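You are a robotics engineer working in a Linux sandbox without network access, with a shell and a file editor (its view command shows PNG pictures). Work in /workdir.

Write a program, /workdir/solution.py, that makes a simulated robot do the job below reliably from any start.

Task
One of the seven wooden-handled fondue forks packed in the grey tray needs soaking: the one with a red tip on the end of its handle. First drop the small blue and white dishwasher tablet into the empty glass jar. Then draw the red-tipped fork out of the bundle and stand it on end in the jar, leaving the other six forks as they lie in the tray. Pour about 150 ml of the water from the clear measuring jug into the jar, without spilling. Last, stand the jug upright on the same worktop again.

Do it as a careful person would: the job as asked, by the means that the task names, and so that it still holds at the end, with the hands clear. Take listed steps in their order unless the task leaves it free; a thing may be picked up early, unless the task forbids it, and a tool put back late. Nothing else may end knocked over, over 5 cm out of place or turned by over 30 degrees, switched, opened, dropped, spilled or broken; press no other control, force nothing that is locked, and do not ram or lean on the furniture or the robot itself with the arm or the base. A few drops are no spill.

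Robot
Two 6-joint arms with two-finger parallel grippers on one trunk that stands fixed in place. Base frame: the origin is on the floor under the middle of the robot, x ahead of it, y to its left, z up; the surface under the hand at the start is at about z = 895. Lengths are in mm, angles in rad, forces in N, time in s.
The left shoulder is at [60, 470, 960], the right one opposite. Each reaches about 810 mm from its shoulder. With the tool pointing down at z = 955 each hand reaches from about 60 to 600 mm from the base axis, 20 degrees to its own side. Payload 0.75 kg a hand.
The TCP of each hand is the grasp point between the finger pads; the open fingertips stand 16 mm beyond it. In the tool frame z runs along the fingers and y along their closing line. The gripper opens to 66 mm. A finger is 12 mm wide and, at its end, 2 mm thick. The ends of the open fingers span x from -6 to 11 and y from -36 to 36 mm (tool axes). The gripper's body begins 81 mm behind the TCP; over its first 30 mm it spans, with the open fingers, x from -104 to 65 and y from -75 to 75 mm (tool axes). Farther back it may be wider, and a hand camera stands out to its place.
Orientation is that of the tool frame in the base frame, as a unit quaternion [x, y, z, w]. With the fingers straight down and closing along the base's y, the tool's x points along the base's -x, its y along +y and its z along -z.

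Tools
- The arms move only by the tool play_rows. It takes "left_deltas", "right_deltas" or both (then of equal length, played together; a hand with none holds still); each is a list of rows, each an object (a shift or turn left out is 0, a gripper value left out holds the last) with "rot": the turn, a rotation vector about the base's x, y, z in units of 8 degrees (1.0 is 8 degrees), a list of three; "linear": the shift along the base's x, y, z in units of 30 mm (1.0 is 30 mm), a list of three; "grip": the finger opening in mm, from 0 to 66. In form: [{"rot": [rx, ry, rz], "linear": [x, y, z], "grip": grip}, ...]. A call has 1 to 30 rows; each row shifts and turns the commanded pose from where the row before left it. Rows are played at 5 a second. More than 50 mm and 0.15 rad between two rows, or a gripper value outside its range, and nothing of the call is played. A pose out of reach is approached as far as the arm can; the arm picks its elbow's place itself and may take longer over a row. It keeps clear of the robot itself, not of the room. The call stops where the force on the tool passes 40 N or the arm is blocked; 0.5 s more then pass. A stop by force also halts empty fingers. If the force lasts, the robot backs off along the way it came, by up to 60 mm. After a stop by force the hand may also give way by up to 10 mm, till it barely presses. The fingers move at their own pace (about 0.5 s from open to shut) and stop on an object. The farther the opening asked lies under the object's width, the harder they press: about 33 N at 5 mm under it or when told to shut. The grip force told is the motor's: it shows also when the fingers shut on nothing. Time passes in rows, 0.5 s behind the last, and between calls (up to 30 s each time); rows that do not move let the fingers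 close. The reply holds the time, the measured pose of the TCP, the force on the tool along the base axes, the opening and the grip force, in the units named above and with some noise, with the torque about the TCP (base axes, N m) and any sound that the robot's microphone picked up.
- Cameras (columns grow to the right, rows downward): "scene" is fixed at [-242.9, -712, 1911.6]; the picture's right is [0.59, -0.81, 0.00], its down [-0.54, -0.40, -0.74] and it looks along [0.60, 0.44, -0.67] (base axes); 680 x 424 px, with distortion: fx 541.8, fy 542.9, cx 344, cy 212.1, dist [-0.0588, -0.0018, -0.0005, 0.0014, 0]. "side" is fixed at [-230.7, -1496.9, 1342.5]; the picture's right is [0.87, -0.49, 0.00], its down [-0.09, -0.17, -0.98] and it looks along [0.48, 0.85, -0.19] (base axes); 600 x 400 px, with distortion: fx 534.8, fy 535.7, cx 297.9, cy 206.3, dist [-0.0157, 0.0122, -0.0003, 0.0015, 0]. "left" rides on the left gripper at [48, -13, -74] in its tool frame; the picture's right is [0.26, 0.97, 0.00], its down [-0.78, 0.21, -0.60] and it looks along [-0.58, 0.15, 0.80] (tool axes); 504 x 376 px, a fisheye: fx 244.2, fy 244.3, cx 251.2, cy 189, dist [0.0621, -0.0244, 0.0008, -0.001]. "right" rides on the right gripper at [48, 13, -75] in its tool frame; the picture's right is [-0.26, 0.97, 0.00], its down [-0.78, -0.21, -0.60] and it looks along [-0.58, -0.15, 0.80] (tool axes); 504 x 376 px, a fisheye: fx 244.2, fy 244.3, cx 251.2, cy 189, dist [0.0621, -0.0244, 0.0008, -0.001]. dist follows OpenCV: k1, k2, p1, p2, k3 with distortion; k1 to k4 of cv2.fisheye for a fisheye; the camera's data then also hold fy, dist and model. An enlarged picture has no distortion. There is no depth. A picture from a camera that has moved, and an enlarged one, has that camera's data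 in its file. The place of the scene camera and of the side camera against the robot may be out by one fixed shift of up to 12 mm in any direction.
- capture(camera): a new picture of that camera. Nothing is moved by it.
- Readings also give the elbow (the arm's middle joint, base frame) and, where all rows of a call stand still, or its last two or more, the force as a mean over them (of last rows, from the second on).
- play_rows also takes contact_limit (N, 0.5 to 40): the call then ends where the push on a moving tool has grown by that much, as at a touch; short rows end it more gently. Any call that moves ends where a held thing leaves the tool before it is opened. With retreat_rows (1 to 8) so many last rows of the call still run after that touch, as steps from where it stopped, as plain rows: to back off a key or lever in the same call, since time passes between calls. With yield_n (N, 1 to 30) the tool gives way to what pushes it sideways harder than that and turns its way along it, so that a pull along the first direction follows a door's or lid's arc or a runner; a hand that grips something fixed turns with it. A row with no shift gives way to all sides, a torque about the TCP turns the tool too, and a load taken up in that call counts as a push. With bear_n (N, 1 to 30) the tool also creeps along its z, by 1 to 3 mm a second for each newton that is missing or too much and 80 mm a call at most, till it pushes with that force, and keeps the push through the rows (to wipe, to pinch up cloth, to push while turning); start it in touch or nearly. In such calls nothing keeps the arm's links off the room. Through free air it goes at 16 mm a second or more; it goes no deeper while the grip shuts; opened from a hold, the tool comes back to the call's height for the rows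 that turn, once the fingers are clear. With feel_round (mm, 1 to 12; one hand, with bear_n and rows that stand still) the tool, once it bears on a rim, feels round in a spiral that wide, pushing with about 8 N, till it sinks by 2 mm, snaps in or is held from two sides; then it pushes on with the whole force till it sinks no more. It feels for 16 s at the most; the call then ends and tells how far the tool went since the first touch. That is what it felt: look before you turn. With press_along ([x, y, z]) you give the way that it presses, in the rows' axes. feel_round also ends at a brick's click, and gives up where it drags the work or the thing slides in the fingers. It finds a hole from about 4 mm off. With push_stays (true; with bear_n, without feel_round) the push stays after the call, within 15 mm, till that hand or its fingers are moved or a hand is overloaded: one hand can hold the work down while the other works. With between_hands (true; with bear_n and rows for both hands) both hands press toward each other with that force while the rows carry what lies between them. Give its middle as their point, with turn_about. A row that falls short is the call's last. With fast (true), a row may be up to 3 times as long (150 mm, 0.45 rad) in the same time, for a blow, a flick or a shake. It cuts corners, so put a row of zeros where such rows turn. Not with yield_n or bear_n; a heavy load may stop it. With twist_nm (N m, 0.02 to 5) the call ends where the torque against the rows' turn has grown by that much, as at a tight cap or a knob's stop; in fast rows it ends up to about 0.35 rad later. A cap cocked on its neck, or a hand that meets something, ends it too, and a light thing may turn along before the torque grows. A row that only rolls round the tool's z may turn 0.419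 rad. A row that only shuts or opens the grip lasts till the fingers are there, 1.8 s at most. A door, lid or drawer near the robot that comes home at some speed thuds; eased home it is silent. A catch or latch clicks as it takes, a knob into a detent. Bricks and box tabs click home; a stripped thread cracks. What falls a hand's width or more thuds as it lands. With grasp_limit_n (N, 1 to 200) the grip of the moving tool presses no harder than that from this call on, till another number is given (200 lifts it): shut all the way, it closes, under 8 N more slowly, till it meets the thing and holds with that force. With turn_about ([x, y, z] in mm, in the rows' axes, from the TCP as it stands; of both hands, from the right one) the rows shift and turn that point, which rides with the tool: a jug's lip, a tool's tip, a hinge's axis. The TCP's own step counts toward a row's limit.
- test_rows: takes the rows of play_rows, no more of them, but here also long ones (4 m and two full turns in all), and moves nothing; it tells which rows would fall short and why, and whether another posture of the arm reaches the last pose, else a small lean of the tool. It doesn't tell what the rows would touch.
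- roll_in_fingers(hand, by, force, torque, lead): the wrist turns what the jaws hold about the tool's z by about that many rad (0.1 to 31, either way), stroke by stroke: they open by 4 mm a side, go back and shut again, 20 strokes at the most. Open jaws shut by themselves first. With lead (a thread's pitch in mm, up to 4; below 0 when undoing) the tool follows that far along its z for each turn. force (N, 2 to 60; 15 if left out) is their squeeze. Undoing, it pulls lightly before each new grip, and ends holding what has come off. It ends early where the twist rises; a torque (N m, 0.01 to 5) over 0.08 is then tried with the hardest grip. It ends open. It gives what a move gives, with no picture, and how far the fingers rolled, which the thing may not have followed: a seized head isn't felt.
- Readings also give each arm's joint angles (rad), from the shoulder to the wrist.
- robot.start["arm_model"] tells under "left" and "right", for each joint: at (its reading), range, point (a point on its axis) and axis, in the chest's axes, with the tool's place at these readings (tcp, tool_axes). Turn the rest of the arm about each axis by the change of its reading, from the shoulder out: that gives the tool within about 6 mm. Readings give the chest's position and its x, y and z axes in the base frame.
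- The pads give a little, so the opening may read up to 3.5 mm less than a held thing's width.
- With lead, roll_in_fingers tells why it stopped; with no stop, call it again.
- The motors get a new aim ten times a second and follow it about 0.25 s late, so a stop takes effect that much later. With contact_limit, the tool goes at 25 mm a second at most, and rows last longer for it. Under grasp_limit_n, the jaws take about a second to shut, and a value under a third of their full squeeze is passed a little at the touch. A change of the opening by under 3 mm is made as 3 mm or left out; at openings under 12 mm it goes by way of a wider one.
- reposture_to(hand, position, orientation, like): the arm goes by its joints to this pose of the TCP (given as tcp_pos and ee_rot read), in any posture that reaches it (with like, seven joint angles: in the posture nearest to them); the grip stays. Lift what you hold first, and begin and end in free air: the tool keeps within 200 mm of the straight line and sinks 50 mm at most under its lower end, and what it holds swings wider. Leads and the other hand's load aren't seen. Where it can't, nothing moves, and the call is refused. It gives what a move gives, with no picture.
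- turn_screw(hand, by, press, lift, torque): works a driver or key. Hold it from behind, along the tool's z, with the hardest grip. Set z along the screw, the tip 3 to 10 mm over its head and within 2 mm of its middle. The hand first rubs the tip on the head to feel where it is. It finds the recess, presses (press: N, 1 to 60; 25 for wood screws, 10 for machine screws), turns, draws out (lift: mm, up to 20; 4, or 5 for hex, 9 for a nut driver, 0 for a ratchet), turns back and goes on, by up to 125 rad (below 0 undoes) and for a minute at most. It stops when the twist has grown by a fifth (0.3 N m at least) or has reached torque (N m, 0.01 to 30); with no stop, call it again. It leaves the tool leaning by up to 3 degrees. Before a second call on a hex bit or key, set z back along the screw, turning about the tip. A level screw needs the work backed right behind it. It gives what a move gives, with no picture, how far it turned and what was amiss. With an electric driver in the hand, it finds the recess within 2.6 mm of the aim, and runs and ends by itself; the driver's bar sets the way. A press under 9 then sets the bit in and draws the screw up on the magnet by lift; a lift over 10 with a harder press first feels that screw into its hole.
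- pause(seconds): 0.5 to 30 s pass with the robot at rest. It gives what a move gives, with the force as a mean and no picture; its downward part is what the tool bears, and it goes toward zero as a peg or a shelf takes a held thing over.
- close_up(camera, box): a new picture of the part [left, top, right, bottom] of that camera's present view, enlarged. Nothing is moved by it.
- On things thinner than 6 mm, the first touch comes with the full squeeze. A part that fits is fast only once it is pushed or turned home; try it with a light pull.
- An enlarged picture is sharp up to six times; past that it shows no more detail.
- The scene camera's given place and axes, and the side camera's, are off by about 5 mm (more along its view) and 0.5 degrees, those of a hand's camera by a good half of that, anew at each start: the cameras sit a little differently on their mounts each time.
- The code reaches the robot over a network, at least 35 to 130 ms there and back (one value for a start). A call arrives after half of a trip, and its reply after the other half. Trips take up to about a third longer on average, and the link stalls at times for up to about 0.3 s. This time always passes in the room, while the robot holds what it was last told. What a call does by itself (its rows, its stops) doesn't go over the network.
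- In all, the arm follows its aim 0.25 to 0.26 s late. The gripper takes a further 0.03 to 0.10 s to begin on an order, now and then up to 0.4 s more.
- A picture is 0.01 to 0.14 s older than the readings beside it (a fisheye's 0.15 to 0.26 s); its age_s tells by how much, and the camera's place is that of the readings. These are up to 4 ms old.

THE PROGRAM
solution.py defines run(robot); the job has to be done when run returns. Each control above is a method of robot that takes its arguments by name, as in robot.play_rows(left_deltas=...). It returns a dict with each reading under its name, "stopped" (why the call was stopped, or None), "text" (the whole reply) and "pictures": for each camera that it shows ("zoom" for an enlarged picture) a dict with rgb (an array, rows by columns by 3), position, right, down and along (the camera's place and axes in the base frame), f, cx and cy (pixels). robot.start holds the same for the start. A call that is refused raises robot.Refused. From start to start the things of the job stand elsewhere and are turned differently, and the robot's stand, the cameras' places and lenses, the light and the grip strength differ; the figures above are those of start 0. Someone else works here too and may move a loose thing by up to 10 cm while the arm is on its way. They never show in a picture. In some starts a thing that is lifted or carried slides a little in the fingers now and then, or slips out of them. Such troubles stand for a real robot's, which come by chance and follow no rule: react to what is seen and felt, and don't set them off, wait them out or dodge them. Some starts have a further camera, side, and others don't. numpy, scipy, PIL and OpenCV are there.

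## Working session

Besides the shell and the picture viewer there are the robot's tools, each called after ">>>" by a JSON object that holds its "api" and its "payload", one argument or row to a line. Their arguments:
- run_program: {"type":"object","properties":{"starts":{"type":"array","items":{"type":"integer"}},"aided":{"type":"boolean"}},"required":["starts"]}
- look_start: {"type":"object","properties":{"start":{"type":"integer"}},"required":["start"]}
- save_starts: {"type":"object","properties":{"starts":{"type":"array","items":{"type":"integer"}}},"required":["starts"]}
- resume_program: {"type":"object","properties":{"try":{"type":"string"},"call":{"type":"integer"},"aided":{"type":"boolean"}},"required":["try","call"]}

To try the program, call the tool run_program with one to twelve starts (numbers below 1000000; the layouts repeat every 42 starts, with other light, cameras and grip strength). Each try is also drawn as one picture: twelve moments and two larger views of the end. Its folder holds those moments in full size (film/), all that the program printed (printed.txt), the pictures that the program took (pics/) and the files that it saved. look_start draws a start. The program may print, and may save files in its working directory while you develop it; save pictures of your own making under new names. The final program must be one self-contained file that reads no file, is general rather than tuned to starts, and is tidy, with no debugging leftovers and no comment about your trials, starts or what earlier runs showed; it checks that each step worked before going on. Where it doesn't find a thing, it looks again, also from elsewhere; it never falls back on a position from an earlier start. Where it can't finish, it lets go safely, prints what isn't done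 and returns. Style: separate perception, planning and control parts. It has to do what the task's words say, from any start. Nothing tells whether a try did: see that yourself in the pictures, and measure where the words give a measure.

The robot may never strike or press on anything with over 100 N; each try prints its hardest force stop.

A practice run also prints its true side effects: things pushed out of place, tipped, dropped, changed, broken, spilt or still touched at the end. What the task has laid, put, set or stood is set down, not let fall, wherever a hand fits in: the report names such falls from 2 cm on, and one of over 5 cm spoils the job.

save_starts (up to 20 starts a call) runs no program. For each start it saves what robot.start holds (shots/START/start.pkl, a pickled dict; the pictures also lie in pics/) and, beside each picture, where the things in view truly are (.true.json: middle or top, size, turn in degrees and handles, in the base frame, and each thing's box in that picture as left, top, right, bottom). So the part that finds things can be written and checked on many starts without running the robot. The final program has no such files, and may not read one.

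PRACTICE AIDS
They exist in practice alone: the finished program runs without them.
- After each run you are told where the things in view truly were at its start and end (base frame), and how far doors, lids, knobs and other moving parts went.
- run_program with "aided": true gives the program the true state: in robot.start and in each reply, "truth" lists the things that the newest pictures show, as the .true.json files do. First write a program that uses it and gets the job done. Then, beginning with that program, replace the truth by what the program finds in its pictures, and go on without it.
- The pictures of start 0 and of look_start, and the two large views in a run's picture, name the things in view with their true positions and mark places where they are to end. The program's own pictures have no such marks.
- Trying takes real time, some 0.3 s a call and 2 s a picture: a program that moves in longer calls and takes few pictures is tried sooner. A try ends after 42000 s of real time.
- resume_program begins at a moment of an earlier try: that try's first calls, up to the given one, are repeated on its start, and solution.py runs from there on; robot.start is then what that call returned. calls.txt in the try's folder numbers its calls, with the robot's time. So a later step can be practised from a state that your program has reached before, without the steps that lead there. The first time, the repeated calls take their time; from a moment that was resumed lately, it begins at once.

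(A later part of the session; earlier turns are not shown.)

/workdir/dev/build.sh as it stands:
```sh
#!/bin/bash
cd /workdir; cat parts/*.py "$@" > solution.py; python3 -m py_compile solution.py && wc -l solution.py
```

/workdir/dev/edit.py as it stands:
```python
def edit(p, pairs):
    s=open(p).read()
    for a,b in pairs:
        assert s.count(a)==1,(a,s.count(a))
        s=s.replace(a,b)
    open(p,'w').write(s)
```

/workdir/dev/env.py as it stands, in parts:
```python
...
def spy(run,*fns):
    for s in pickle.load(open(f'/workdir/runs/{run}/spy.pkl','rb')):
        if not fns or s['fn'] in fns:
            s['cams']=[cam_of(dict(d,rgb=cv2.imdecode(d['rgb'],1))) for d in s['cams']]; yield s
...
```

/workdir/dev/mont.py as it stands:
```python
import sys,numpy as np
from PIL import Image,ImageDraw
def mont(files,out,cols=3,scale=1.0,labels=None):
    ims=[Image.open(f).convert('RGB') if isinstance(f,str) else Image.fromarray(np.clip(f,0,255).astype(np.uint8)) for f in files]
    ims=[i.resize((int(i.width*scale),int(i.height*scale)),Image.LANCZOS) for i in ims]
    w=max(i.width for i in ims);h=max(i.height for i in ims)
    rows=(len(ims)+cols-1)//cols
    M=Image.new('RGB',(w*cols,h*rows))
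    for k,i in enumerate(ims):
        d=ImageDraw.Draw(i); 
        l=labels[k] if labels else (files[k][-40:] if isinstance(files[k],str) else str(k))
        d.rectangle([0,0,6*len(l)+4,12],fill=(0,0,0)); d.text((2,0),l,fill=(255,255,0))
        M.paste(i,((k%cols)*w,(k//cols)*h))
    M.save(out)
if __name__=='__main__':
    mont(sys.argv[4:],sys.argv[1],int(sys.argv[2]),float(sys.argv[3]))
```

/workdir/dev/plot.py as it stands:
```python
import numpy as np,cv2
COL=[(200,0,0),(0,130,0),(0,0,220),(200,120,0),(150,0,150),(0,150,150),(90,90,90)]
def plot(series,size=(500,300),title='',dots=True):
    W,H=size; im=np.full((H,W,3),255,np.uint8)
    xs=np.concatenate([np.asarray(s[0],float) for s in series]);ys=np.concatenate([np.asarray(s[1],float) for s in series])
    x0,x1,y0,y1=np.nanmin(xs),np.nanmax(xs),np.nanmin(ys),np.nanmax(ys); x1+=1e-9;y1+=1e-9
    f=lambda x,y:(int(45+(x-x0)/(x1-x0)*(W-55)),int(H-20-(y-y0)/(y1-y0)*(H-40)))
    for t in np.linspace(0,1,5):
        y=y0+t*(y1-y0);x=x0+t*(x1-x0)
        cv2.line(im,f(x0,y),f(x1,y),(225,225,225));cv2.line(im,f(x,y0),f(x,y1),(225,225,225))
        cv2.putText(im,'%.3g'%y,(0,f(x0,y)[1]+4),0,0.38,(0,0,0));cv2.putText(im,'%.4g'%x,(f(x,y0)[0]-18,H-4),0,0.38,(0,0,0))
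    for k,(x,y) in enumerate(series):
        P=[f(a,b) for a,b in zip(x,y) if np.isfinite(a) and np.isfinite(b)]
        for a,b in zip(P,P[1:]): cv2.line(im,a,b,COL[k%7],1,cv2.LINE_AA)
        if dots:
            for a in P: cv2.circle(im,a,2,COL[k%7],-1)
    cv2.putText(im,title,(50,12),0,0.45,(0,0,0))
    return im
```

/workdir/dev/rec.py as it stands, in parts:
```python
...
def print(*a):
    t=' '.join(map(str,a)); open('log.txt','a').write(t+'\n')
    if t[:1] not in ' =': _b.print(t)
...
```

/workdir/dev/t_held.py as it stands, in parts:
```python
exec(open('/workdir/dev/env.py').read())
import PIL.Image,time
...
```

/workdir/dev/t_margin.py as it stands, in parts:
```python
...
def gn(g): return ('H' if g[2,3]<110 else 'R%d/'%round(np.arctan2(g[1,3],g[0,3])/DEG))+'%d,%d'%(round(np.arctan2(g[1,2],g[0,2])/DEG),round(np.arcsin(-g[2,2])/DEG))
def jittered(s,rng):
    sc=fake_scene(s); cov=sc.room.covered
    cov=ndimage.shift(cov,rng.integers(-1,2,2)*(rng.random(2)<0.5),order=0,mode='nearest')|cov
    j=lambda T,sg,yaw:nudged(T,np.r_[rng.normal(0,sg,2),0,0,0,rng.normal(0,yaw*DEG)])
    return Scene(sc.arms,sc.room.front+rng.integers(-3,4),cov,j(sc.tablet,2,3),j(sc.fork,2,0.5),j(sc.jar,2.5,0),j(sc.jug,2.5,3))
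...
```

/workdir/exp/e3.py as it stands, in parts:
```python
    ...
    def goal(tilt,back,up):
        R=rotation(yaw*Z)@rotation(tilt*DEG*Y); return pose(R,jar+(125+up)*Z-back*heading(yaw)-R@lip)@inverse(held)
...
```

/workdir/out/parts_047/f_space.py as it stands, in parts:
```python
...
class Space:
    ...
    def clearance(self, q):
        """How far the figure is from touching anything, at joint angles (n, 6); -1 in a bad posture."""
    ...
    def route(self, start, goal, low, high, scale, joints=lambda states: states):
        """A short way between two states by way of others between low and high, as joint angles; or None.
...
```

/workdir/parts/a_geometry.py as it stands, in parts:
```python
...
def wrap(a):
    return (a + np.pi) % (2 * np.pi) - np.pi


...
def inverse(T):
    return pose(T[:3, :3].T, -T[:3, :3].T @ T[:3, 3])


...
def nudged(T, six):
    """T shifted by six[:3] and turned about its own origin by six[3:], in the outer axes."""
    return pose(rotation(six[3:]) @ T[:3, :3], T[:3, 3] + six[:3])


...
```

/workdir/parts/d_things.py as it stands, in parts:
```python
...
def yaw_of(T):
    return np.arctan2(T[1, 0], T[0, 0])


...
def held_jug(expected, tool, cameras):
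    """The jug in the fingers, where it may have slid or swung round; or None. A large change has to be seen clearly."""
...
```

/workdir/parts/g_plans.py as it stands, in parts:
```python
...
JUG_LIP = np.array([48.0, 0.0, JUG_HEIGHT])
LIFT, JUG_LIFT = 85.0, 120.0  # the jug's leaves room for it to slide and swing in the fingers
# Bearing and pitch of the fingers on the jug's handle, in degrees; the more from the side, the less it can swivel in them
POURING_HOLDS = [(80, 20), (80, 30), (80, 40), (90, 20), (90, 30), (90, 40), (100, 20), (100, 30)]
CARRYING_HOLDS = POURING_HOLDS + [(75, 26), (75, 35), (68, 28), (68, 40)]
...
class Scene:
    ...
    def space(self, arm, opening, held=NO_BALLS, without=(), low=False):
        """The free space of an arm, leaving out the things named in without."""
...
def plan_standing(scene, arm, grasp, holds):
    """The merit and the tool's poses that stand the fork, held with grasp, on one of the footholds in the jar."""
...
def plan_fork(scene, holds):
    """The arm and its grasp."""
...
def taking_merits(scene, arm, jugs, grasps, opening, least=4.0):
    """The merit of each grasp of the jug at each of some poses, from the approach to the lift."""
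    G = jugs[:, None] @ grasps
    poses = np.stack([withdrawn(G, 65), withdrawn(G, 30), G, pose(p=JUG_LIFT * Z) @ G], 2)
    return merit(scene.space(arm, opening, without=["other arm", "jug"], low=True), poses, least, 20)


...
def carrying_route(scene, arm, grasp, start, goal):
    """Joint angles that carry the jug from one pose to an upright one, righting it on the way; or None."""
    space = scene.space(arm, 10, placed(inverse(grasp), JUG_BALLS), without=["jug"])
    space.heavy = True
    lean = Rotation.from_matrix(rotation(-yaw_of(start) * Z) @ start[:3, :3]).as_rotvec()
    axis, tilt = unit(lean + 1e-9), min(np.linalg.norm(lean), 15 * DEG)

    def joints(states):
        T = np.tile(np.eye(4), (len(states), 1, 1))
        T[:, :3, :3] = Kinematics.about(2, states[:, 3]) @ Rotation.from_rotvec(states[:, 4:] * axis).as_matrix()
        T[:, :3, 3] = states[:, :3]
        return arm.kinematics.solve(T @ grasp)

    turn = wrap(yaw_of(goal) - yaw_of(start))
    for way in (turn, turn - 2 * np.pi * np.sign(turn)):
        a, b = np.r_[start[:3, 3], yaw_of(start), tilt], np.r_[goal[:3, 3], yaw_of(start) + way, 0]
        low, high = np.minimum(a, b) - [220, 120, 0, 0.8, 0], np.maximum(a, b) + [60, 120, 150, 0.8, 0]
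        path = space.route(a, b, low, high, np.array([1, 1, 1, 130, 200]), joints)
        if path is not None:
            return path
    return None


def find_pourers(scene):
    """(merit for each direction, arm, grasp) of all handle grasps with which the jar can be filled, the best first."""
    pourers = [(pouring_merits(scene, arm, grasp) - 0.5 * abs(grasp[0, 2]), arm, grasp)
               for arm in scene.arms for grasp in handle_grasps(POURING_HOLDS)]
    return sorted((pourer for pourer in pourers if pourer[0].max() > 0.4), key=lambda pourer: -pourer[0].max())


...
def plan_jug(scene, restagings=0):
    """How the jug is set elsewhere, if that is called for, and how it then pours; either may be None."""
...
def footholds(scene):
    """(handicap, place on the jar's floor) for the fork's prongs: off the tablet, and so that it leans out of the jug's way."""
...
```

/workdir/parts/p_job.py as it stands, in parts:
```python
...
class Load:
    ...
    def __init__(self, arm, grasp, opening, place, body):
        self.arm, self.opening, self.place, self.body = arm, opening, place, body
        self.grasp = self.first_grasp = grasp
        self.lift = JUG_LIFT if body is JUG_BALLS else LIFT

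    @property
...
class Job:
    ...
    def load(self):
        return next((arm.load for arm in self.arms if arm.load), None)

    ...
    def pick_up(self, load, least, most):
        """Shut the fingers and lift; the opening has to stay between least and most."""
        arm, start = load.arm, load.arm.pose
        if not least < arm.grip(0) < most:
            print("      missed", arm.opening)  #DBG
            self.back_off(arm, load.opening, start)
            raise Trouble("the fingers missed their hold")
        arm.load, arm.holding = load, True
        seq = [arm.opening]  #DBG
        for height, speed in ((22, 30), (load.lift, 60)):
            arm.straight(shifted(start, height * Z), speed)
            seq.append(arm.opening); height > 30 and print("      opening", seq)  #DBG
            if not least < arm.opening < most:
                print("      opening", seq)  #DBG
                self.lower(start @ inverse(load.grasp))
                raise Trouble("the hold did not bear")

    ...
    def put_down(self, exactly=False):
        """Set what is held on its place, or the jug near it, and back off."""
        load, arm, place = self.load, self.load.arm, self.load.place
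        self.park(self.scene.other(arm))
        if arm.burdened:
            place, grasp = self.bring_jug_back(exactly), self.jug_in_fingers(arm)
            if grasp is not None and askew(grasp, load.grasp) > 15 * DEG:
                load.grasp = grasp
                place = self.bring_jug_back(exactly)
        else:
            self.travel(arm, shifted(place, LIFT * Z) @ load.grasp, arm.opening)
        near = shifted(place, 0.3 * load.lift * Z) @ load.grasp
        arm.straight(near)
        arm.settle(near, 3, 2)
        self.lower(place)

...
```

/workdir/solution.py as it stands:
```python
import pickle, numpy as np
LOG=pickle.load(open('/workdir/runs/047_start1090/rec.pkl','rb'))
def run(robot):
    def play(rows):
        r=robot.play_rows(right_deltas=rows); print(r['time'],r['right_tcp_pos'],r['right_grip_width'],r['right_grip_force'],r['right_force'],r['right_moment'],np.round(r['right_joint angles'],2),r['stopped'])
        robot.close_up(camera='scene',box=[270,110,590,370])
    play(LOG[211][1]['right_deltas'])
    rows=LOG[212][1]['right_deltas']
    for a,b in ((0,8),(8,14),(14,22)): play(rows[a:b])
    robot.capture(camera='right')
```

```bash
cd /workdir; export OMP_NUM_THREADS=1; cat > /tmp/ed.py <<'E'
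import sys,re; sys.path.insert(0,'/workdir/dev')
from edit import edit
for f in ('parts/g_plans.py','parts/p_job.py'):
    s=open(f).read()
    s=s.replace("LIFT, JUG_LIFT = 85.0, 120.0  # the jug's leaves room for it to slide and swing in the fingers\n","LIFT = 85.0\nCRUISING_HEIGHT = 125.0  # of the jug's foot; that leaves room for it to slide and swing in the fingers\n")
    s=s.replace("        self.lift = JUG_LIFT if body is JUG_BALLS else LIFT\n","").replace("JUG_LIFT","LIFT").replace("(load.lift, 60)","(LIFT, 60)").replace("0.3 * load.lift * Z","35 * Z")
    open(f,'w').write(s)
edit('parts/g_plans.py',[
('''    turn = wrap(yaw_of(goal) - yaw_of(start))
    for way in (turn, turn - 2 * np.pi * np.sign(turn)):
        a, b = np.r_[start[:3, 3], yaw_of(start), tilt], np.r_[goal[:3, 3], yaw_of(start) + way, 0]
        low, high = np.minimum(a, b) - [220, 120, 0, 0.8, 0], np.maximum(a, b) + [60, 120, 150, 0.8, 0]
        path = space.route(a, b, low, high, np.array([1, 1, 1, 130, 200]), joints)
        if path is not None:
            return path
    return None
''','''    def rising(state, height):
        """The states from one straight up to a height, as far as there is room."""
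        states = state + np.outer(np.arange(0, max(TOP + height - state[2], 1), 8), [0, 0, 1, 0, 0])
        room = space.clearance(joints(states))
        return states[np.cumprod(room >= min(room[0], 25)) > 0]

    turn = wrap(yaw_of(goal) - yaw_of(start))
    for way, height in product((turn, turn - 2 * np.pi * np.sign(turn)), (CRUISING_HEIGHT, 0)):
        up = rising(np.r_[start[:3, 3], yaw_of(start), tilt], height)
        down = rising(np.r_[goal[:3, 3], yaw_of(start) + way, 0], height)[::-1]
        a, b = up[-1], down[0]
        low, high = np.minimum(a, b) - [220, 120, 0, 0.8, 0], np.maximum(a, b) + [60, 120, 150, 0.8, 0]
        path = space.route(a, b, low, high, np.array([1, 1, 1, 130, 200]), joints)
        if path is not None:
            return np.vstack([joints(up), path, joints(down)])
    return None
'''),
])
E
python3 /tmp/ed.py; head -30 parts/a_geometry.py
```

```text
import copy
from collections import Counter, defaultdict, namedtuple

import cv2
import numpy as np
from scipy import ndimage, optimize
from scipy.sparse import csgraph
from scipy.spatial.transform import Rotation

# ======================================================================================
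# Geometry: poses are 4 x 4 matrices, lengths mm, angles rad
# ======================================================================================

X, Y, Z = np.eye(3)
DEG = np.pi / 180


def unit(v):
    v = np.asarray(v, float)
    return v / np.linalg.norm(v, axis=-1, keepdims=True)


def wrap(a):
    return (a + np.pi) % (2 * np.pi) - np.pi


def heading(yaw):
    return np.array([np.cos(yaw), np.sin(yaw), 0.0])
```

```bash
cd /workdir; export OMP_NUM_THREADS=1; sed -i 's/^from collections import Counter, defaultdict, namedtuple$/&\nfrom itertools import product/' parts/a_geometry.py; cp /tmp/ma.txt /tmp/ma0.txt; cp /tmp/mb.txt /tmp/mb0.txt; (N=2 python3 dev/t_margin.py $(seq 0 20) > /tmp/ma.txt 2>&1 &) ; N=2 timeout 570 python3 dev/t_margin.py $(seq 21 41) > /tmp/mb.txt 2>&1; sleep 5; cat /tmp/ma.txt /tmp/mb.txt
```

```text
0 [-30] rR-97/-180,50>lH90,20 5.0 | [150] rR97/180,50>rH-100,20 4.5 22s
1 [120] rR-122/155,50>rH-100,20 5.6 | [-30] rR-122/155,50>rH100,30 5.4 22s
2 [30] rR72/155,50>rH90,20 5.9 | [30] rR72/155,50>rH90,20 5.9 43s
3 [-120] rH100,30>lH90,20 5.7 | [90] rH90,40>rH-100,20 5.4 31s
4 [30] lR47/130,50>lH-80,40 5.3 | [30] lR47/130,50>lH-90,40 5.8 14s
5 [0] rH90,30 5.9 | [0] rH90,30 5.9 14s
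6 [120] rH90,40>rH-100,20 5.7 | [0] rH90,40 5.3 17s
7 [-30] rR72/155,50>lH90,20 5.7 | [-120] rR72/155,50>lH90,20 5.7 22s
8 [-90] lH-100,30>lH80,20 5.6 | [60] lH-100,30>lH-90,40 5.1 11s
9 [-90] rH100,30>lH80,40 5.3 | [-150] rH100,30>lH80,40 5.3 19s
10 [120] rH-100,30 5.4 | [120] rH-100,30 5.4 38s
11 [-60] rH90,40>lH90,40 5.8 | [-90] rH100,30>lH90,30 5.9 21s
12 [30] rH90,20 5.9 | [-90] rH90,40 5.2 15s
13 [-120] rH100,20>lH90,20 5.5 | [-120] rH100,20>lH90,20 5.7 23s
14 [120] rR47/130,50>rH-100,20 5.7 | [-60] rH100,30>lH100,20 5.5 23s
15 [-90] rH100,30>lH100,20 5.7 | [-90] rH100,30>lH90,20 5.7 13s
16 [-30] rH-75,35>lH-80,30 5.3 | [-30] rH-80,30>lH-80,30 5.3 19s
17 [90] rH-90,40 5.8 | [90] rH-90,40 5.8 12s
18 [30] rH80,40>rH90,40>rH90,40>lH-90,40 5.8 | [-90] rH80,20>lH90,20 5.8 18s
19 [-90] rR-72/-155,50>lH90,40 5.7 | [-90] rR-72/-155,50>lH80,40 5.0 24s
20 [0] rR-71/-155,70>rH90,40 5.8 | [0] rR-71/-155,70>rH90,20 5.9 33s
21 [-120] rR-97/-180,50>lH90,20 5.8 | [-120] rR72/155,50>lH100,20 5.5 23s
22 [-60] rH100,30>lH90,20 5.8 | [-120] rH100,30>lH90,20 5.3 18s
23 [30] rH68,40>rH90,20 5.9 | [0] rH80,40 4.5 22s
24 [-90] lH80,40 5.7 | [-90] lH80,40 5.7 17s
25 [-30] rR109/25,70>rH90,40 5.8 | [-30] rR109/25,70>rH90,20 5.7 17s
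26 [0] rH80,30 5.3 | [-30] rH80,30 5.4 11s
27 [-60] rH100,20>lH90,20 5.9 | [-90] rH80,20>lH80,30 5.7 17s
28 [-90] rR-122/155,50>lH80,40 5.1 | [60] lH100,30>lH-80,40 4.8 18s
29 [0] lH-75,35>lH-90,40 5.5 | [0] lH-80,30 3.9 10s
30 [-30] rH80,20 4.6 | [-30] rH80,20 4.5 23s
31 [-60] rH90,20>lH90,40 5.8 | [-60] rH90,20>lH90,20 5.9 17s
32 [0] rR-122/155,50>rH100,20 4.8 | [0] rR-122/155,50>rH100,20 4.6 22s
33 [30] rH-80,40>lH-90,40 5.4 | [30] rH-80,40>lH-90,40 5.4 23s
34 [90] rR147/-130,50>rH-100,20 5.3 | [90] rR122/-155,50>rH-100,30 5.3 20s
35 [-60] lH-100,30>lH90,30 5.8 | [-60] rH-100,30>lH80,40 4.9 23s
36 [150] rH-90,20 3.8 | [0] rH-90,40>rH90,20 4.4 22s
37 [30] rH75,35>lH-90,40 5.3 | [-90] lH-68,40>lH90,20 5.9 12s
38 [-30] rH-75,26>lH-90,30 5.8 | [-30] rH-75,26>lH-90,40 5.6 69s
39 [30] rH90,20 5.9 | [0] rH90,20 5.9 14s
40 [120] rH-100,20 5.0 | [-30] rH-90,40>rH90,30 5.3 32s
41 [0] rH-68,40>lH-90,40 5.7 | [30] rH-90,40>lH-90,40 5.3 29s
```

```bash
cd /workdir; export OMP_NUM_THREADS=1; cat > /tmp/t.py <<'E'
src=open('/workdir/dev/t_margin.py').read().split('for s in (map')[0]; exec(src)
s=18; rng=np.random.default_rng(s)
sc=jittered(s,rng); sc.tablet_in_jar=np.r_[rng.uniform(-14,14,2),0]
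holds=footholds(sc); p=plan_fork(sc,holds); poses=plan_standing(sc,*p,holds)[1]; sc.fork_in_jar=inverse(sc.jar)@poses[3]@inverse(p[1])
print(s,sc.jar[:2,3],sc.jug[:2,3],yaw_of(sc.jug)/DEG,sc.room.front)
P=find_pourers(sc); print([(p[1].side[0],gn(p[2]),round(p[0].max(),2)) for p in P])
for k in range(4):
    r,p=plan_jug(sc,k)
    print(k,r and (r.arm.side,gn(r.grasp),r.place[:2,3],yaw_of(r.place)/DEG),p and (p.arm.side,gn(p.grasp),p.worth,p.direction/DEG))
    if not r: break
    sc.jug=nudged(r[3],np.r_[rng.normal(0,3,2),0,0,0,rng.normal(0,4*DEG)])
    print([(round(taking_merits(sc,a,sc.jug[None],g[None],30)[0,0],2)) for _,a,g in P])
E
python3 /tmp/t.py | sed 's/np.float64//g'
```

```text
18 [506.69 157.66] [ 661.74 -152.91] -2.4796770996612643 279.0
[('l', 'H-90,40', (1.9)), ('l', 'H-80,40', (1.86)), ('l', 'H-100,20', (1.85)), ('l', 'H-80,20', (1.82)), ('l', 'H-90,20', (1.79)), ('l', 'H-90,30', (1.62)), ('l', 'H-80,30', (1.44)), ('l', 'H-100,30', (1.39)), ('l', 'H90,20', (0.79)), ('l', 'H100,20', (0.54))]
0 ('right', 'H80,40', array([571.74, -92.91]), (0.0)) None
[(-inf), (-inf), (-inf), (-inf), (-inf), (-inf), (-inf), (-inf), (-inf), (-inf)]
1 ('right', 'H90,40', array([571.74, -91.72]), (-19.999999999999993)) None
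[(-inf), (-inf), (-inf), (-inf), (-inf), (-inf), (-inf), (-inf), (-inf), (-inf)]
2 ('right', 'H90,40', array([391.79,  85.97]), (0.0)) ('left', 'H-90,40', (5.795811532118644), (45.0))
[(2.0), (1.8), (2.0), (2.0), (2.0), (2.0), (1.9), (2.0), (-inf), (-inf)]
3 None ('left', 'H-90,40', (5.795811532118644), (45.0))
```

```bash
cd /workdir; export OMP_NUM_THREADS=1; cat > /tmp/t.py <<'E'
exec(open('/workdir/dev/env.py').read())
import re
for d in sorted(glob.glob('runs/03[9]*')+glob.glob('runs/04[0-27]*')):
    run=d.split('/')[-1]; old=re.findall(r'      held [0-9].*',open(d+'/log.txt').read())
    if not any(' 51 ' in o for o in old): continue
    for s,o in zip(spy(run,'held_jug'),old):
        if ' 51 ' in o: print(run); print(o); held_jug(*s['args'],s['cams'])
E
python3 /tmp/t.py
```

```text
039_start1066
      held 0.91 51 [-2  4  1 -1  1  4] tilt 6.4
      held 0.94 163 [-2  4  1 -1  1  4] tilt 6.4
039_start1067
      held 0.93 51 [-6 -6 -5  1  4  0] tilt 9.2
      held 0.98 1 [-6 -6 -5  1  4  0] tilt 9.1
039_start1069
      held 0.89 51 [-15 -13   3  -8   1 -11] tilt 2.9
      held 1.0 163 [-15 -13   3  -8   1 -11] tilt 2.9
039_start1070
      held 0.92 51 [-7  5 -4  2  4 -3] tilt 9.5
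      held 0.88 163 [-7  5 -4  2  4 -3] tilt 9.5
040_start1071
      held 0.67 51 [-13 -11   5  -7   2 -17] tilt 3.6
      held 0.67 163 [-13 -11   5  -7   2 -17] tilt 3.6
040_start1072
      held 0.95 51 [  2  -2  -3 -11  -3   7] tilt 10.7
      held 0.95 163 [  2  -2  -3 -11  -3   7] tilt 10.7
042_start1082
      held 1.19 51 [-20  15   4   7   7   6] tilt 10.6
      held 1.19 163 [-20  15   4   7   7   6] tilt 10.6
042_start1084
      held 0.79 51 [ -8 -11   4  -7   1  -7] tilt 3.0
      held 0.78 163 [ -8 -11   4  -7   1  -7] tilt 3.1
042_start1159
      held 1.11 51 [ 13 -13   4  -7  -2   7] tilt 2.8
      held 1.11 163 [ 13 -13   4  -7  -2   7] tilt 2.8
047_start1090
      held 0.65 51 [-23  14 -16 -16  11  29] tilt 18.8
      held 1.11 163 [-27  20 -32  44  19 -47] tilt 47.3
```

```bash
cd /workdir; dev/build.sh dev/rec.py; cp -r parts out/parts_049
```

```text
2524 solution.py
```

>>> {"api": "run_program", "payload": {
  "starts": [1174,1091,1201,1093,1111,1194]
}}

```text
start 1174: the program ran to its end; ended at 873 s after 499 calls; force stops 0; side effects: none; picture: runs/049_start1174/film.png
truly, at the start (base frame, mm): dishwasher tablet middle [306.0, 105.0, 902.0], turned 146.0 degrees; empty jar middle [496.0, 38.0, 957.0], turned 96.0 degrees; fondue fork middle [320.0, -78.0, 916.0], turned -90.0 degrees; empty jar top [496.0, 38.0, 901.0], turned 96.0 degrees; measuring jug middle [494.0, -110.0, 965.0], turned 168.0 degrees; right worktop top [430.0, -350.0, 895.0], turned -90.0 degrees; fondue fork middle [299.0, -78.0, 916.0], turned -90.0 degrees; fondue fork middle [341.0, -78.0, 916.0], turned -90.0 degrees; thermometer button middle [316.0, -682.0, 917.0], slid to -0.0 (shut 0.0, open 5.0); kettle switch middle [553.0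, -538.0, 933.0], turned to 0.0 degrees (shut 0.0, open 14.0); tap spout middle [605.0, 590.0, 1033.0], turned to 0.0 degrees (shut -25.0, open 55.0); kettle lid middle [651.0, -485.0, 1110.0], turned to -0.0 degrees (shut 0.0, open 82.0); probe thermometer middle [352.0, -781.0, 904.0], turned -160.0 degrees; kettle middle [650.0, -513.0, 1009.0], turned -90.0 degrees; top utensil drawer middle [445.0, -605.0, 796.0], slid to 0.0 (shut 0.0, open 410.0); kitchen tap lever middle [714.0, 552.0, 1085.0], turned to -0.0 degrees (shut 0.0, open 32.0)
truly, at the end (base frame, mm): empty jar middle [496.0, 38.0, 957.0], turned 96.0 degrees; fondue fork middle [520.0, 32.0, 1011.0], turned -179.0 degrees; empty jar top [496.0, 38.0, 901.0], turned 96.0 degrees; measuring jug middle [457.0, -124.0, 965.0], turned 48.0 degrees; right worktop top [430.0, -350.0, 895.0], turned -90.0 degrees; fondue fork middle [298.0, -78.0, 916.0], turned -90.0 degrees; fondue fork middle [342.0, -78.0, 916.0], turned -90.0 degrees; thermometer button middle [316.0, -682.0, 917.0], slid to -0.0 (shut 0.0, open 5.0); probe thermometer middle [352.0, -781.0, 904.0], turned -160.0 degrees; cooker front left knob middle [230.0, -970.0, 857.0], turned to 180.0 degrees (shut 180.0, open 0.0)
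truly, parts that move: thermometer button slides from 0 (shut) to 5 (open) mm: -0 at the start, -0 to -0 on the way, -0 at the end; kettle switch turns from 0 (shut) to 14 (open) degrees: 0 at the start, 0 to 0 on the way, 0 at the end; tap spout turns from -25 (shut) to 55 (open) degrees: 0 at the start, 0 to 0 on the way, 0 at the end; kettle lid turns from 0 (shut) to 82 (open) degrees: -0 at the start, -0 to -0 on the way, -0 at the end; top utensil drawer slides from 0 (shut) to 410 (open) mm: 0 at the start, 0 to 0 on the way, 0 at the end; kitchen tap lever turns from 0 (shut) to 32 (open) degrees: -0 at the start, -0 to -0 on the way, -0 at the end; cooker front left knob turns from 180 (shut) to 0 (open) degrees: 180 at the start, 180 to 180 on the way, 180 at the end; top cutlery drawer slides from 0 (shut) to 410 (open) mm: 0 at the start, 0 to 0 on the way, 0 at the end
While dropping the tablet into the jar: the tablet has been moved.
While pouring the water: the jug has been moved.
Done: the tablet and the fork are in the jar, with about 147 ml of water.

start 1091: the program ran to its end; ended at 1016 s after 593 calls; force stops 0; side effects: none; picture: runs/049_start1091/film.png
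truly, at the start (base frame, mm): dishwasher tablet middle [368.0, 141.0, 902.0], turned -159.0 degrees; empty jar middle [422.0, 269.0, 957.0], turned -48.0 degrees; fondue fork middle [320.0, -80.0, 916.0], turned -90.0 degrees; empty jar top [422.0, 269.0, 901.0], turned -48.0 degrees; measuring jug middle [485.0, -202.0, 965.0], turned 100.0 degrees; right worktop top [430.0, -200.0, 895.0], turned -90.0 degrees; fondue fork middle [299.0, -80.0, 916.0], turned -90.0 degrees; fondue fork middle [341.0, -80.0, 916.0], turned -90.0 degrees; thermometer button middle [316.0, -532.0, 917.0], slid to -0.0 (shut 0.0, open 5.0); probe thermometer middle [352.0, -631.0, 904.0], turned -160.0 degrees; kettle switch middle [553.0, -388.0, 933.0], turned to 0.0 degrees (shut 0.0, open 14.0); kettle lid middle [651.0, -335.0, 1110.0], turned to -0.0 degrees (shut 0.0, open 82.0); top utensil drawer middle [445.0, -455.0, 796.0], slid to 0.0 (shut 0.0, open 410.0); kettle middle [650.0, -363.0, 1009.0], turned -90.0 degrees; tap spout middle [605.0, 740.0, 1033.0], turned to 0.0 degrees (shut -25.0, open 55.0); compost bucket middle [655.0, 315.0, 963.0], turned -90.0 degrees
truly, at the end (base frame, mm): dishwasher tablet middle [418.0, 275.0, 908.0], turned 59.0 degrees; empty jar middle [421.0, 268.0, 957.0], turned -48.0 degrees; fondue fork middle [443.0, 279.0, 1010.0], turned -153.0 degrees; empty jar top [421.0, 268.0, 901.0], turned -48.0 degrees; measuring jug middle [496.0, -37.0, 965.0], turned -3.0 degrees; right worktop top [430.0, -200.0, 895.0], turned -90.0 degrees; fondue fork middle [297.0, -82.0, 916.0], turned -90.0 degrees; fondue fork middle [341.0, -83.0, 916.0], turned -90.0 degrees; thermometer button middle [316.0, -532.0, 917.0], slid to -0.0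 (shut 0.0, open 5.0); probe thermometer middle [352.0, -631.0, 904.0], turned -160.0 degrees; cooker front left knob middle [230.0, -820.0, 857.0], turned to 180.0 degrees (shut 180.0, open 0.0); cooker back left knob middle [230.0, -924.0, 857.0], turned to 180.0 degrees (shut 180.0, open 0.0)
truly, parts that move: thermometer button slides from 0 (shut) to 5 (open) mm: -0 at the start, -0 to -0 on the way, -0 at the end; kettle switch turns from 0 (shut) to 14 (open) degrees: 0 at the start, 0 to 0 on the way, 0 at the end; kettle lid turns from 0 (shut) to 82 (open) degrees: -0 at the start, -0 to -0 on the way, -0 at the end; top utensil drawer slides from 0 (shut) to 410 (open) mm: 0 at the start, 0 to 0 on the way, 0 at the end; tap spout turns from -25 (shut) to 55 (open) degrees: 0 at the start, 0 to 0 on the way, 0 at the end; cooker front left knob turns from 180 (shut) to 0 (open) degrees: 180 at the start, 180 to 180 on the way, 180 at the end; cooker back left knob turns from 180 (shut) to 0 (open) degrees: 180 at the start, 180 to 180 on the way, 180 at the end; top cutlery drawer slides from 0 (shut) to 410 (open) mm: 0 at the start, 0 to 0 on the way, 0 at the end
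While pouring the water: the jug does not lie in the fingers as it should.
Done: the tablet and the fork are in the jar, with about 141 ml of water.

start 1201: the program ran to its end; ended at 506 s after 306 calls; force stops 0; side effects: none; picture: runs/049_start1201/film.png
truly, at the start (base frame, mm): dishwasher tablet middle [286.0, -132.0, 902.0], turned -67.0 degrees; empty jar middle [518.0, -173.0, 957.0], turned -117.0 degrees; fondue fork middle [320.0, -346.0, 916.0], turned -90.0 degrees; empty jar top [518.0, -173.0, 901.0], turned -117.0 degrees; measuring jug middle [468.0, -376.0, 965.0], turned 95.0 degrees; right worktop top [430.0, -350.0, 895.0], turned -90.0 degrees; fondue fork middle [299.0, -346.0, 916.0], turned -90.0 degrees; fondue fork middle [341.0, -346.0, 916.0], turned -90.0 degrees; fondue fork middle [278.0, -346.0, 916.0], turned -90.0 degrees; fondue fork middle [257.0, -346.0, 916.0], turned -90.0 degrees; fondue fork middle [362.0, -346.0, 916.0], turned -90.0 degrees; fondue fork middle [383.0, -346.0, 916.0], turned -90.0 degrees; fork tray middle [320.0, -349.0, 910.0], turned 0.0 degrees; tap spout middle [605.0, 590.0, 1033.0], turned to 0.0 degrees (shut -25.0, open 55.0); kettle lid middle [650.0, -486.0, 1110.0], turned to -0.0 degrees (shut 0.0, open 82.0); kitchen tap lever middle [714.0, 551.0, 1085.0], turned to -0.0 degrees (shut 0.0, open 32.0)
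truly, at the end (base frame, mm): dishwasher tablet middle [499.0, -164.0, 908.0], turned -24.0 degrees; empty jar middle [518.0, -173.0, 957.0], turned -117.0 degrees; fondue fork middle [551.0, -172.0, 1020.0], turned 173.0 degrees; empty jar top [518.0, -173.0, 901.0], turned -117.0 degrees; measuring jug middle [474.0, -373.0, 965.0], turned 114.0 degrees; right worktop top [430.0, -350.0, 895.0], turned -90.0 degrees; fondue fork middle [299.0, -346.0, 916.0], turned -90.0 degrees; fondue fork middle [341.0, -346.0, 916.0], turned -90.0 degrees; thermometer button middle [316.0, -682.0, 917.0], slid to -0.0 (shut 0.0, open 5.0); probe thermometer middle [352.0, -781.0, 904.0], turned -160.0 degrees; cooker front left knob middle [230.0, -970.0, 857.0], turned to 180.0 degrees (shut 180.0, open 0.0)
truly, parts that move: tap spout turns from -25 (shut) to 55 (open) degrees: 0 at the start, 0 to 0 on the way, 0 at the end; kettle lid turns from 0 (shut) to 82 (open) degrees: -0 at the start, -0 to -0 on the way, -0 at the end; kitchen tap lever turns from 0 (shut) to 32 (open) degrees: -0 at the start, -0 to -0 on the way, -0 at the end; thermometer button slides from 0 (shut) to 5 (open) mm: -0 at the start, -0 to -0 on the way, -0 at the end; cooker front left knob turns from 180 (shut) to 0 (open) degrees: 180 at the start, 180 to 180 on the way, 180 at the end; kettle switch turns from 0 (shut) to 14 (open) degrees: 0 at the start, 0 to 0 on the way, 0 at the end; top cutlery drawer slides from 0 (shut) to 410 (open) mm: 0 at the start, 0 to 0 on the way, 0 at the end; compost bucket handle turns from 0 (shut) to 170 (open) degrees: -0 at the start, -0 to -0 on the way, -0 at the end
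Done: the tablet and the fork are in the jar, with about 142 ml of water.

start 1093: the program ran to its end; ended at 705 s after 388 calls; force stops 0; side effects: none; picture: runs/049_start1093/film.png
truly, at the start (base frame, mm): dishwasher tablet middle [395.0, 9.0, 902.0], turned -46.0 degrees; empty jar middle [499.0, 21.0, 957.0], turned 119.0 degrees; fondue fork middle [370.0, -240.0, 916.0], turned -90.0 degrees; empty jar top [499.0, 21.0, 901.0], turned 119.0 degrees; measuring jug middle [636.0, -216.0, 965.0], turned -118.0 degrees; right worktop top [480.0, -350.0, 895.0], turned -90.0 degrees; fondue fork middle [349.0, -240.0, 916.0], turned -90.0 degrees; fondue fork middle [391.0, -240.0, 916.0], turned -90.0 degrees; thermometer button middle [366.0, -682.0, 917.0], slid to -0.0 (shut 0.0, open 5.0); fork tray middle [370.0, -243.0, 910.0], turned 0.0 degrees; probe thermometer middle [402.0, -781.0, 904.0], turned -160.0 degrees; fondue fork middle [307.0, -240.0, 916.0], turned -90.0 degrees; fondue fork middle [328.0, -240.0, 916.0], turned -90.0 degrees; fondue fork middle [412.0, -240.0, 916.0], turned -90.0 degrees; kettle switch middle [603.0, -538.0, 933.0], turned to 0.0 degrees (shut 0.0, open 14.0); fondue fork middle [433.0, -240.0, 916.0], turned -90.0 degrees
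truly, at the end (base frame, mm): dishwasher tablet middle [504.0, 15.0, 908.0], turned -52.0 degrees; empty jar middle [496.0, 12.0, 957.0], turned 113.0 degrees; fondue fork middle [493.0, 36.0, 1011.0], turned -88.0 degrees; empty jar top [496.0, 12.0, 901.0], turned 113.0 degrees; measuring jug middle [498.0, -460.0, 965.0], turned 161.0 degrees; right worktop top [480.0, -350.0, 895.0], turned -90.0 degrees; fondue fork middle [349.0, -240.0, 916.0], turned -90.0 degrees; fondue fork middle [391.0, -240.0, 916.0], turned -90.0 degrees; thermometer button middle [366.0, -682.0, 917.0], slid to -0.0 (shut 0.0, open 5.0); probe thermometer middle [402.0, -781.0, 904.0], turned -160.0 degrees; cooker front left knob middle [280.0, -970.0, 857.0], turned to 180.0 degrees (shut 180.0, open 0.0)
truly, parts that move: thermometer button slides from 0 (shut) to 5 (open) mm: -0 at the start, -0 to -0 on the way, -0 at the end; kettle switch turns from 0 (shut) to 14 (open) degrees: 0 at the start, 0 to 0 on the way, 0 at the end; tap spout turns from -25 (shut) to 55 (open) degrees: 0 at the start, 0 to 0 on the way, 0 at the end; cooker front left knob turns from 180 (shut) to 0 (open) degrees: 180 at the start, 180 to 180 on the way, 180 at the end; kettle lid turns from 0 (shut) to 82 (open) degrees: -0 at the start, -0 to -0 on the way, -0 at the end; top cutlery drawer slides from 0 (shut) to 410 (open) mm: 0 at the start, 0 to 0 on the way, 0 at the end; kitchen tap lever turns from 0 (shut) to 32 (open) degrees: -0 at the start, -0 to -0 on the way, -0 at the end; compost bucket handle turns from 0 (shut) to 170 (open) degrees: -0 at the start, -0 to -0 on the way, -0 at the end
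Given up: the jar or the jug is nowhere to be seen. Not done: pouring the water.

start 1111: the program ran to its end; ended at 761 s after 418 calls; force stops 0; side effects: none; picture: runs/049_start1111/film.png
truly, at the start (base frame, mm): dishwasher tablet middle [290.0, 180.0, 902.0], turned 158.0 degrees; empty jar middle [390.0, 229.0, 957.0], turned -90.0 degrees; fondue fork middle [320.0, 22.0, 916.0], turned -90.0 degrees; empty jar top [390.0, 229.0, 901.0], turned -90.0 degrees; measuring jug middle [510.0, -17.0, 965.0], turned -162.0 degrees; right worktop top [430.0, -300.0, 895.0], turned -90.0 degrees; fondue fork middle [299.0, 22.0, 916.0], turned -90.0 degrees; fondue fork middle [341.0, 22.0, 916.0], turned -90.0 degrees; thermometer button middle [316.0, -632.0, 917.0], slid to -0.0 (shut 0.0, open 5.0); probe thermometer middle [352.0, -731.0, 904.0], turned -160.0 degrees; kettle switch middle [553.0, -488.0, 933.0], turned to 0.0 degrees (shut 0.0, open 14.0); kettle lid middle [651.0, -435.0, 1110.0], turned to -0.0 degrees (shut 0.0, open 82.0); tap spout middle [605.0, 640.0, 1033.0], turned to 0.0 degrees (shut -25.0, open 55.0); kettle middle [650.0, -463.0, 1009.0], turned -90.0 degrees; top utensil drawer middle [445.0, -555.0, 796.0], slid to 0.0 (shut 0.0, open 410.0); kettle base middle [650.0, -432.0, 906.0], turned -90.0 degrees
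truly, at the end (base frame, mm): dishwasher tablet middle [391.0, 231.0, 908.0], turned -118.0 degrees; empty jar middle [390.0, 229.0, 957.0], turned -90.0 degrees; fondue fork middle [390.0, 204.0, 1008.0], turned 90.0 degrees; empty jar top [390.0, 229.0, 901.0], turned -90.0 degrees; measuring jug middle [492.0, -32.0, 965.0], turned -105.0 degrees; right worktop top [430.0, -300.0, 895.0], turned -90.0 degrees; fondue fork middle [298.0, 22.0, 916.0], turned -90.0 degrees; fondue fork middle [341.0, 22.0, 916.0], turned -90.0 degrees; thermometer button middle [316.0, -632.0, 917.0], slid to -0.0 (shut 0.0, open 5.0); probe thermometer middle [352.0, -731.0, 904.0], turned -160.0 degrees; cooker front left knob middle [230.0, -920.0, 857.0], turned to 180.0 degrees (shut 180.0, open 0.0)
truly, parts that move: thermometer button slides from 0 (shut) to 5 (open) mm: -0 at the start, -0 to -0 on the way, -0 at the end; kettle switch turns from 0 (shut) to 14 (open) degrees: 0 at the start, 0 to 0 on the way, 0 at the end; kettle lid turns from 0 (shut) to 82 (open) degrees: -0 at the start, -0 to -0 on the way, -0 at the end; tap spout turns from -25 (shut) to 55 (open) degrees: 0 at the start, 0 to 0 on the way, 0 at the end; top utensil drawer slides from 0 (shut) to 410 (open) mm: 0 at the start, 0 to 0 on the way, 0 at the end; cooker front left knob turns from 180 (shut) to 0 (open) degrees: 180 at the start, 180 to 180 on the way, 180 at the end; kitchen tap lever turns from 0 (shut) to 32 (open) degrees: -0 at the start, -0 to -0 on the way, -0 at the end; top cutlery drawer slides from 0 (shut) to 410 (open) mm: 0 at the start, 0 to 0 on the way, 0 at the end
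Done: the tablet and the fork are in the jar, with about 147 ml of water.

start 1194: the program ran to its end; ended at 1876 s after 1134 calls; force stops 0; side effects: none; picture: runs/049_start1194/film.png
truly, at the start (base frame, mm): dishwasher tablet middle [294.0, 137.0, 902.0], turned -94.0 degrees; empty jar middle [509.0, 155.0, 957.0], turned 59.0 degrees; fondue fork middle [406.0, -127.0, 916.0], turned -90.0 degrees; empty jar top [509.0, 155.0, 901.0], turned 59.0 degrees; measuring jug middle [639.0, -154.0, 965.0], turned -4.0 degrees; right worktop top [480.0, -300.0, 895.0], turned -90.0 degrees; fondue fork middle [385.0, -127.0, 916.0], turned -90.0 degrees; fondue fork middle [427.0, -127.0, 916.0], turned -90.0 degrees; thermometer button middle [366.0, -632.0, 917.0], slid to -0.0 (shut 0.0, open 5.0); probe thermometer middle [402.0, -731.0, 904.0], turned -160.0 degrees; kettle switch middle [603.0, -488.0, 933.0], turned to 0.0 degrees (shut 0.0, open 14.0); kettle lid middle [701.0, -435.0, 1110.0], turned to -0.0 degrees (shut 0.0, open 82.0); tap spout middle [655.0, 640.0, 1033.0], turned to 0.0 degrees (shut -25.0, open 55.0); top utensil drawer middle [495.0, -555.0, 796.0], slid to 0.0 (shut 0.0, open 410.0); kettle middle [700.0, -463.0, 1009.0], turned -90.0 degrees; fork tray middle [406.0, -130.0, 910.0], turned 0.0 degrees
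truly, at the end (base frame, mm): dishwasher tablet middle [498.0, 159.0, 908.0], turned 165.0 degrees; empty jar middle [509.0, 155.0, 957.0], turned 59.0 degrees; fondue fork middle [510.0, 131.0, 1011.0], turned 90.0 degrees; empty jar top [509.0, 155.0, 901.0], turned 59.0 degrees; measuring jug middle [385.0, 81.0, 965.0], turned -68.0 degrees; right worktop top [480.0, -300.0, 895.0], turned -90.0 degrees; fondue fork middle [381.0, -125.0, 916.0], turned -89.0 degrees; fondue fork middle [429.0, -127.0, 916.0], turned -90.0 degrees; thermometer button middle [366.0, -632.0, 917.0], slid to -0.0 (shut 0.0, open 5.0); probe thermometer middle [402.0, -731.0, 904.0], turned -160.0 degrees; cooker front left knob middle [280.0, -920.0, 857.0], turned to 180.0 degrees (shut 180.0, open 0.0)
truly, parts that move: thermometer button slides from 0 (shut) to 5 (open) mm: -0 at the start, -0 to -0 on the way, -0 at the end; kettle switch turns from 0 (shut) to 14 (open) degrees: 0 at the start, 0 to 0 on the way, 0 at the end; kettle lid turns from 0 (shut) to 82 (open) degrees: -0 at the start, -0 to -0 on the way, -0 at the end; tap spout turns from -25 (shut) to 55 (open) degrees: 0 at the start, 0 to 0 on the way, 0 at the end; top utensil drawer slides from 0 (shut) to 410 (open) mm: 0 at the start, 0 to 0 on the way, 0 at the end; cooker front left knob turns from 180 (shut) to 0 (open) degrees: 180 at the start, 180 to 180 on the way, 180 at the end; top cutlery drawer slides from 0 (shut) to 410 (open) mm: 0 at the start, 0 to 0 on the way, 0 at the end; compost bucket handle turns from 0 (shut) to 170 (open) degrees: -0 at the start, -0 to -0 on the way, -0 at the end
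While standing the fork in the jar: the fingers do not get between the forks.
While pouring the water: the jar has been moved.
While pouring the water: the jar has been moved.
While pouring the water: the jar has been moved.
While pouring the water: the jar has been moved.
While pouring the water: the jar has been moved.
While pouring the water: the jar has been moved.
Done: the tablet and the fork are in the jar, with about 159 ml of water.
```

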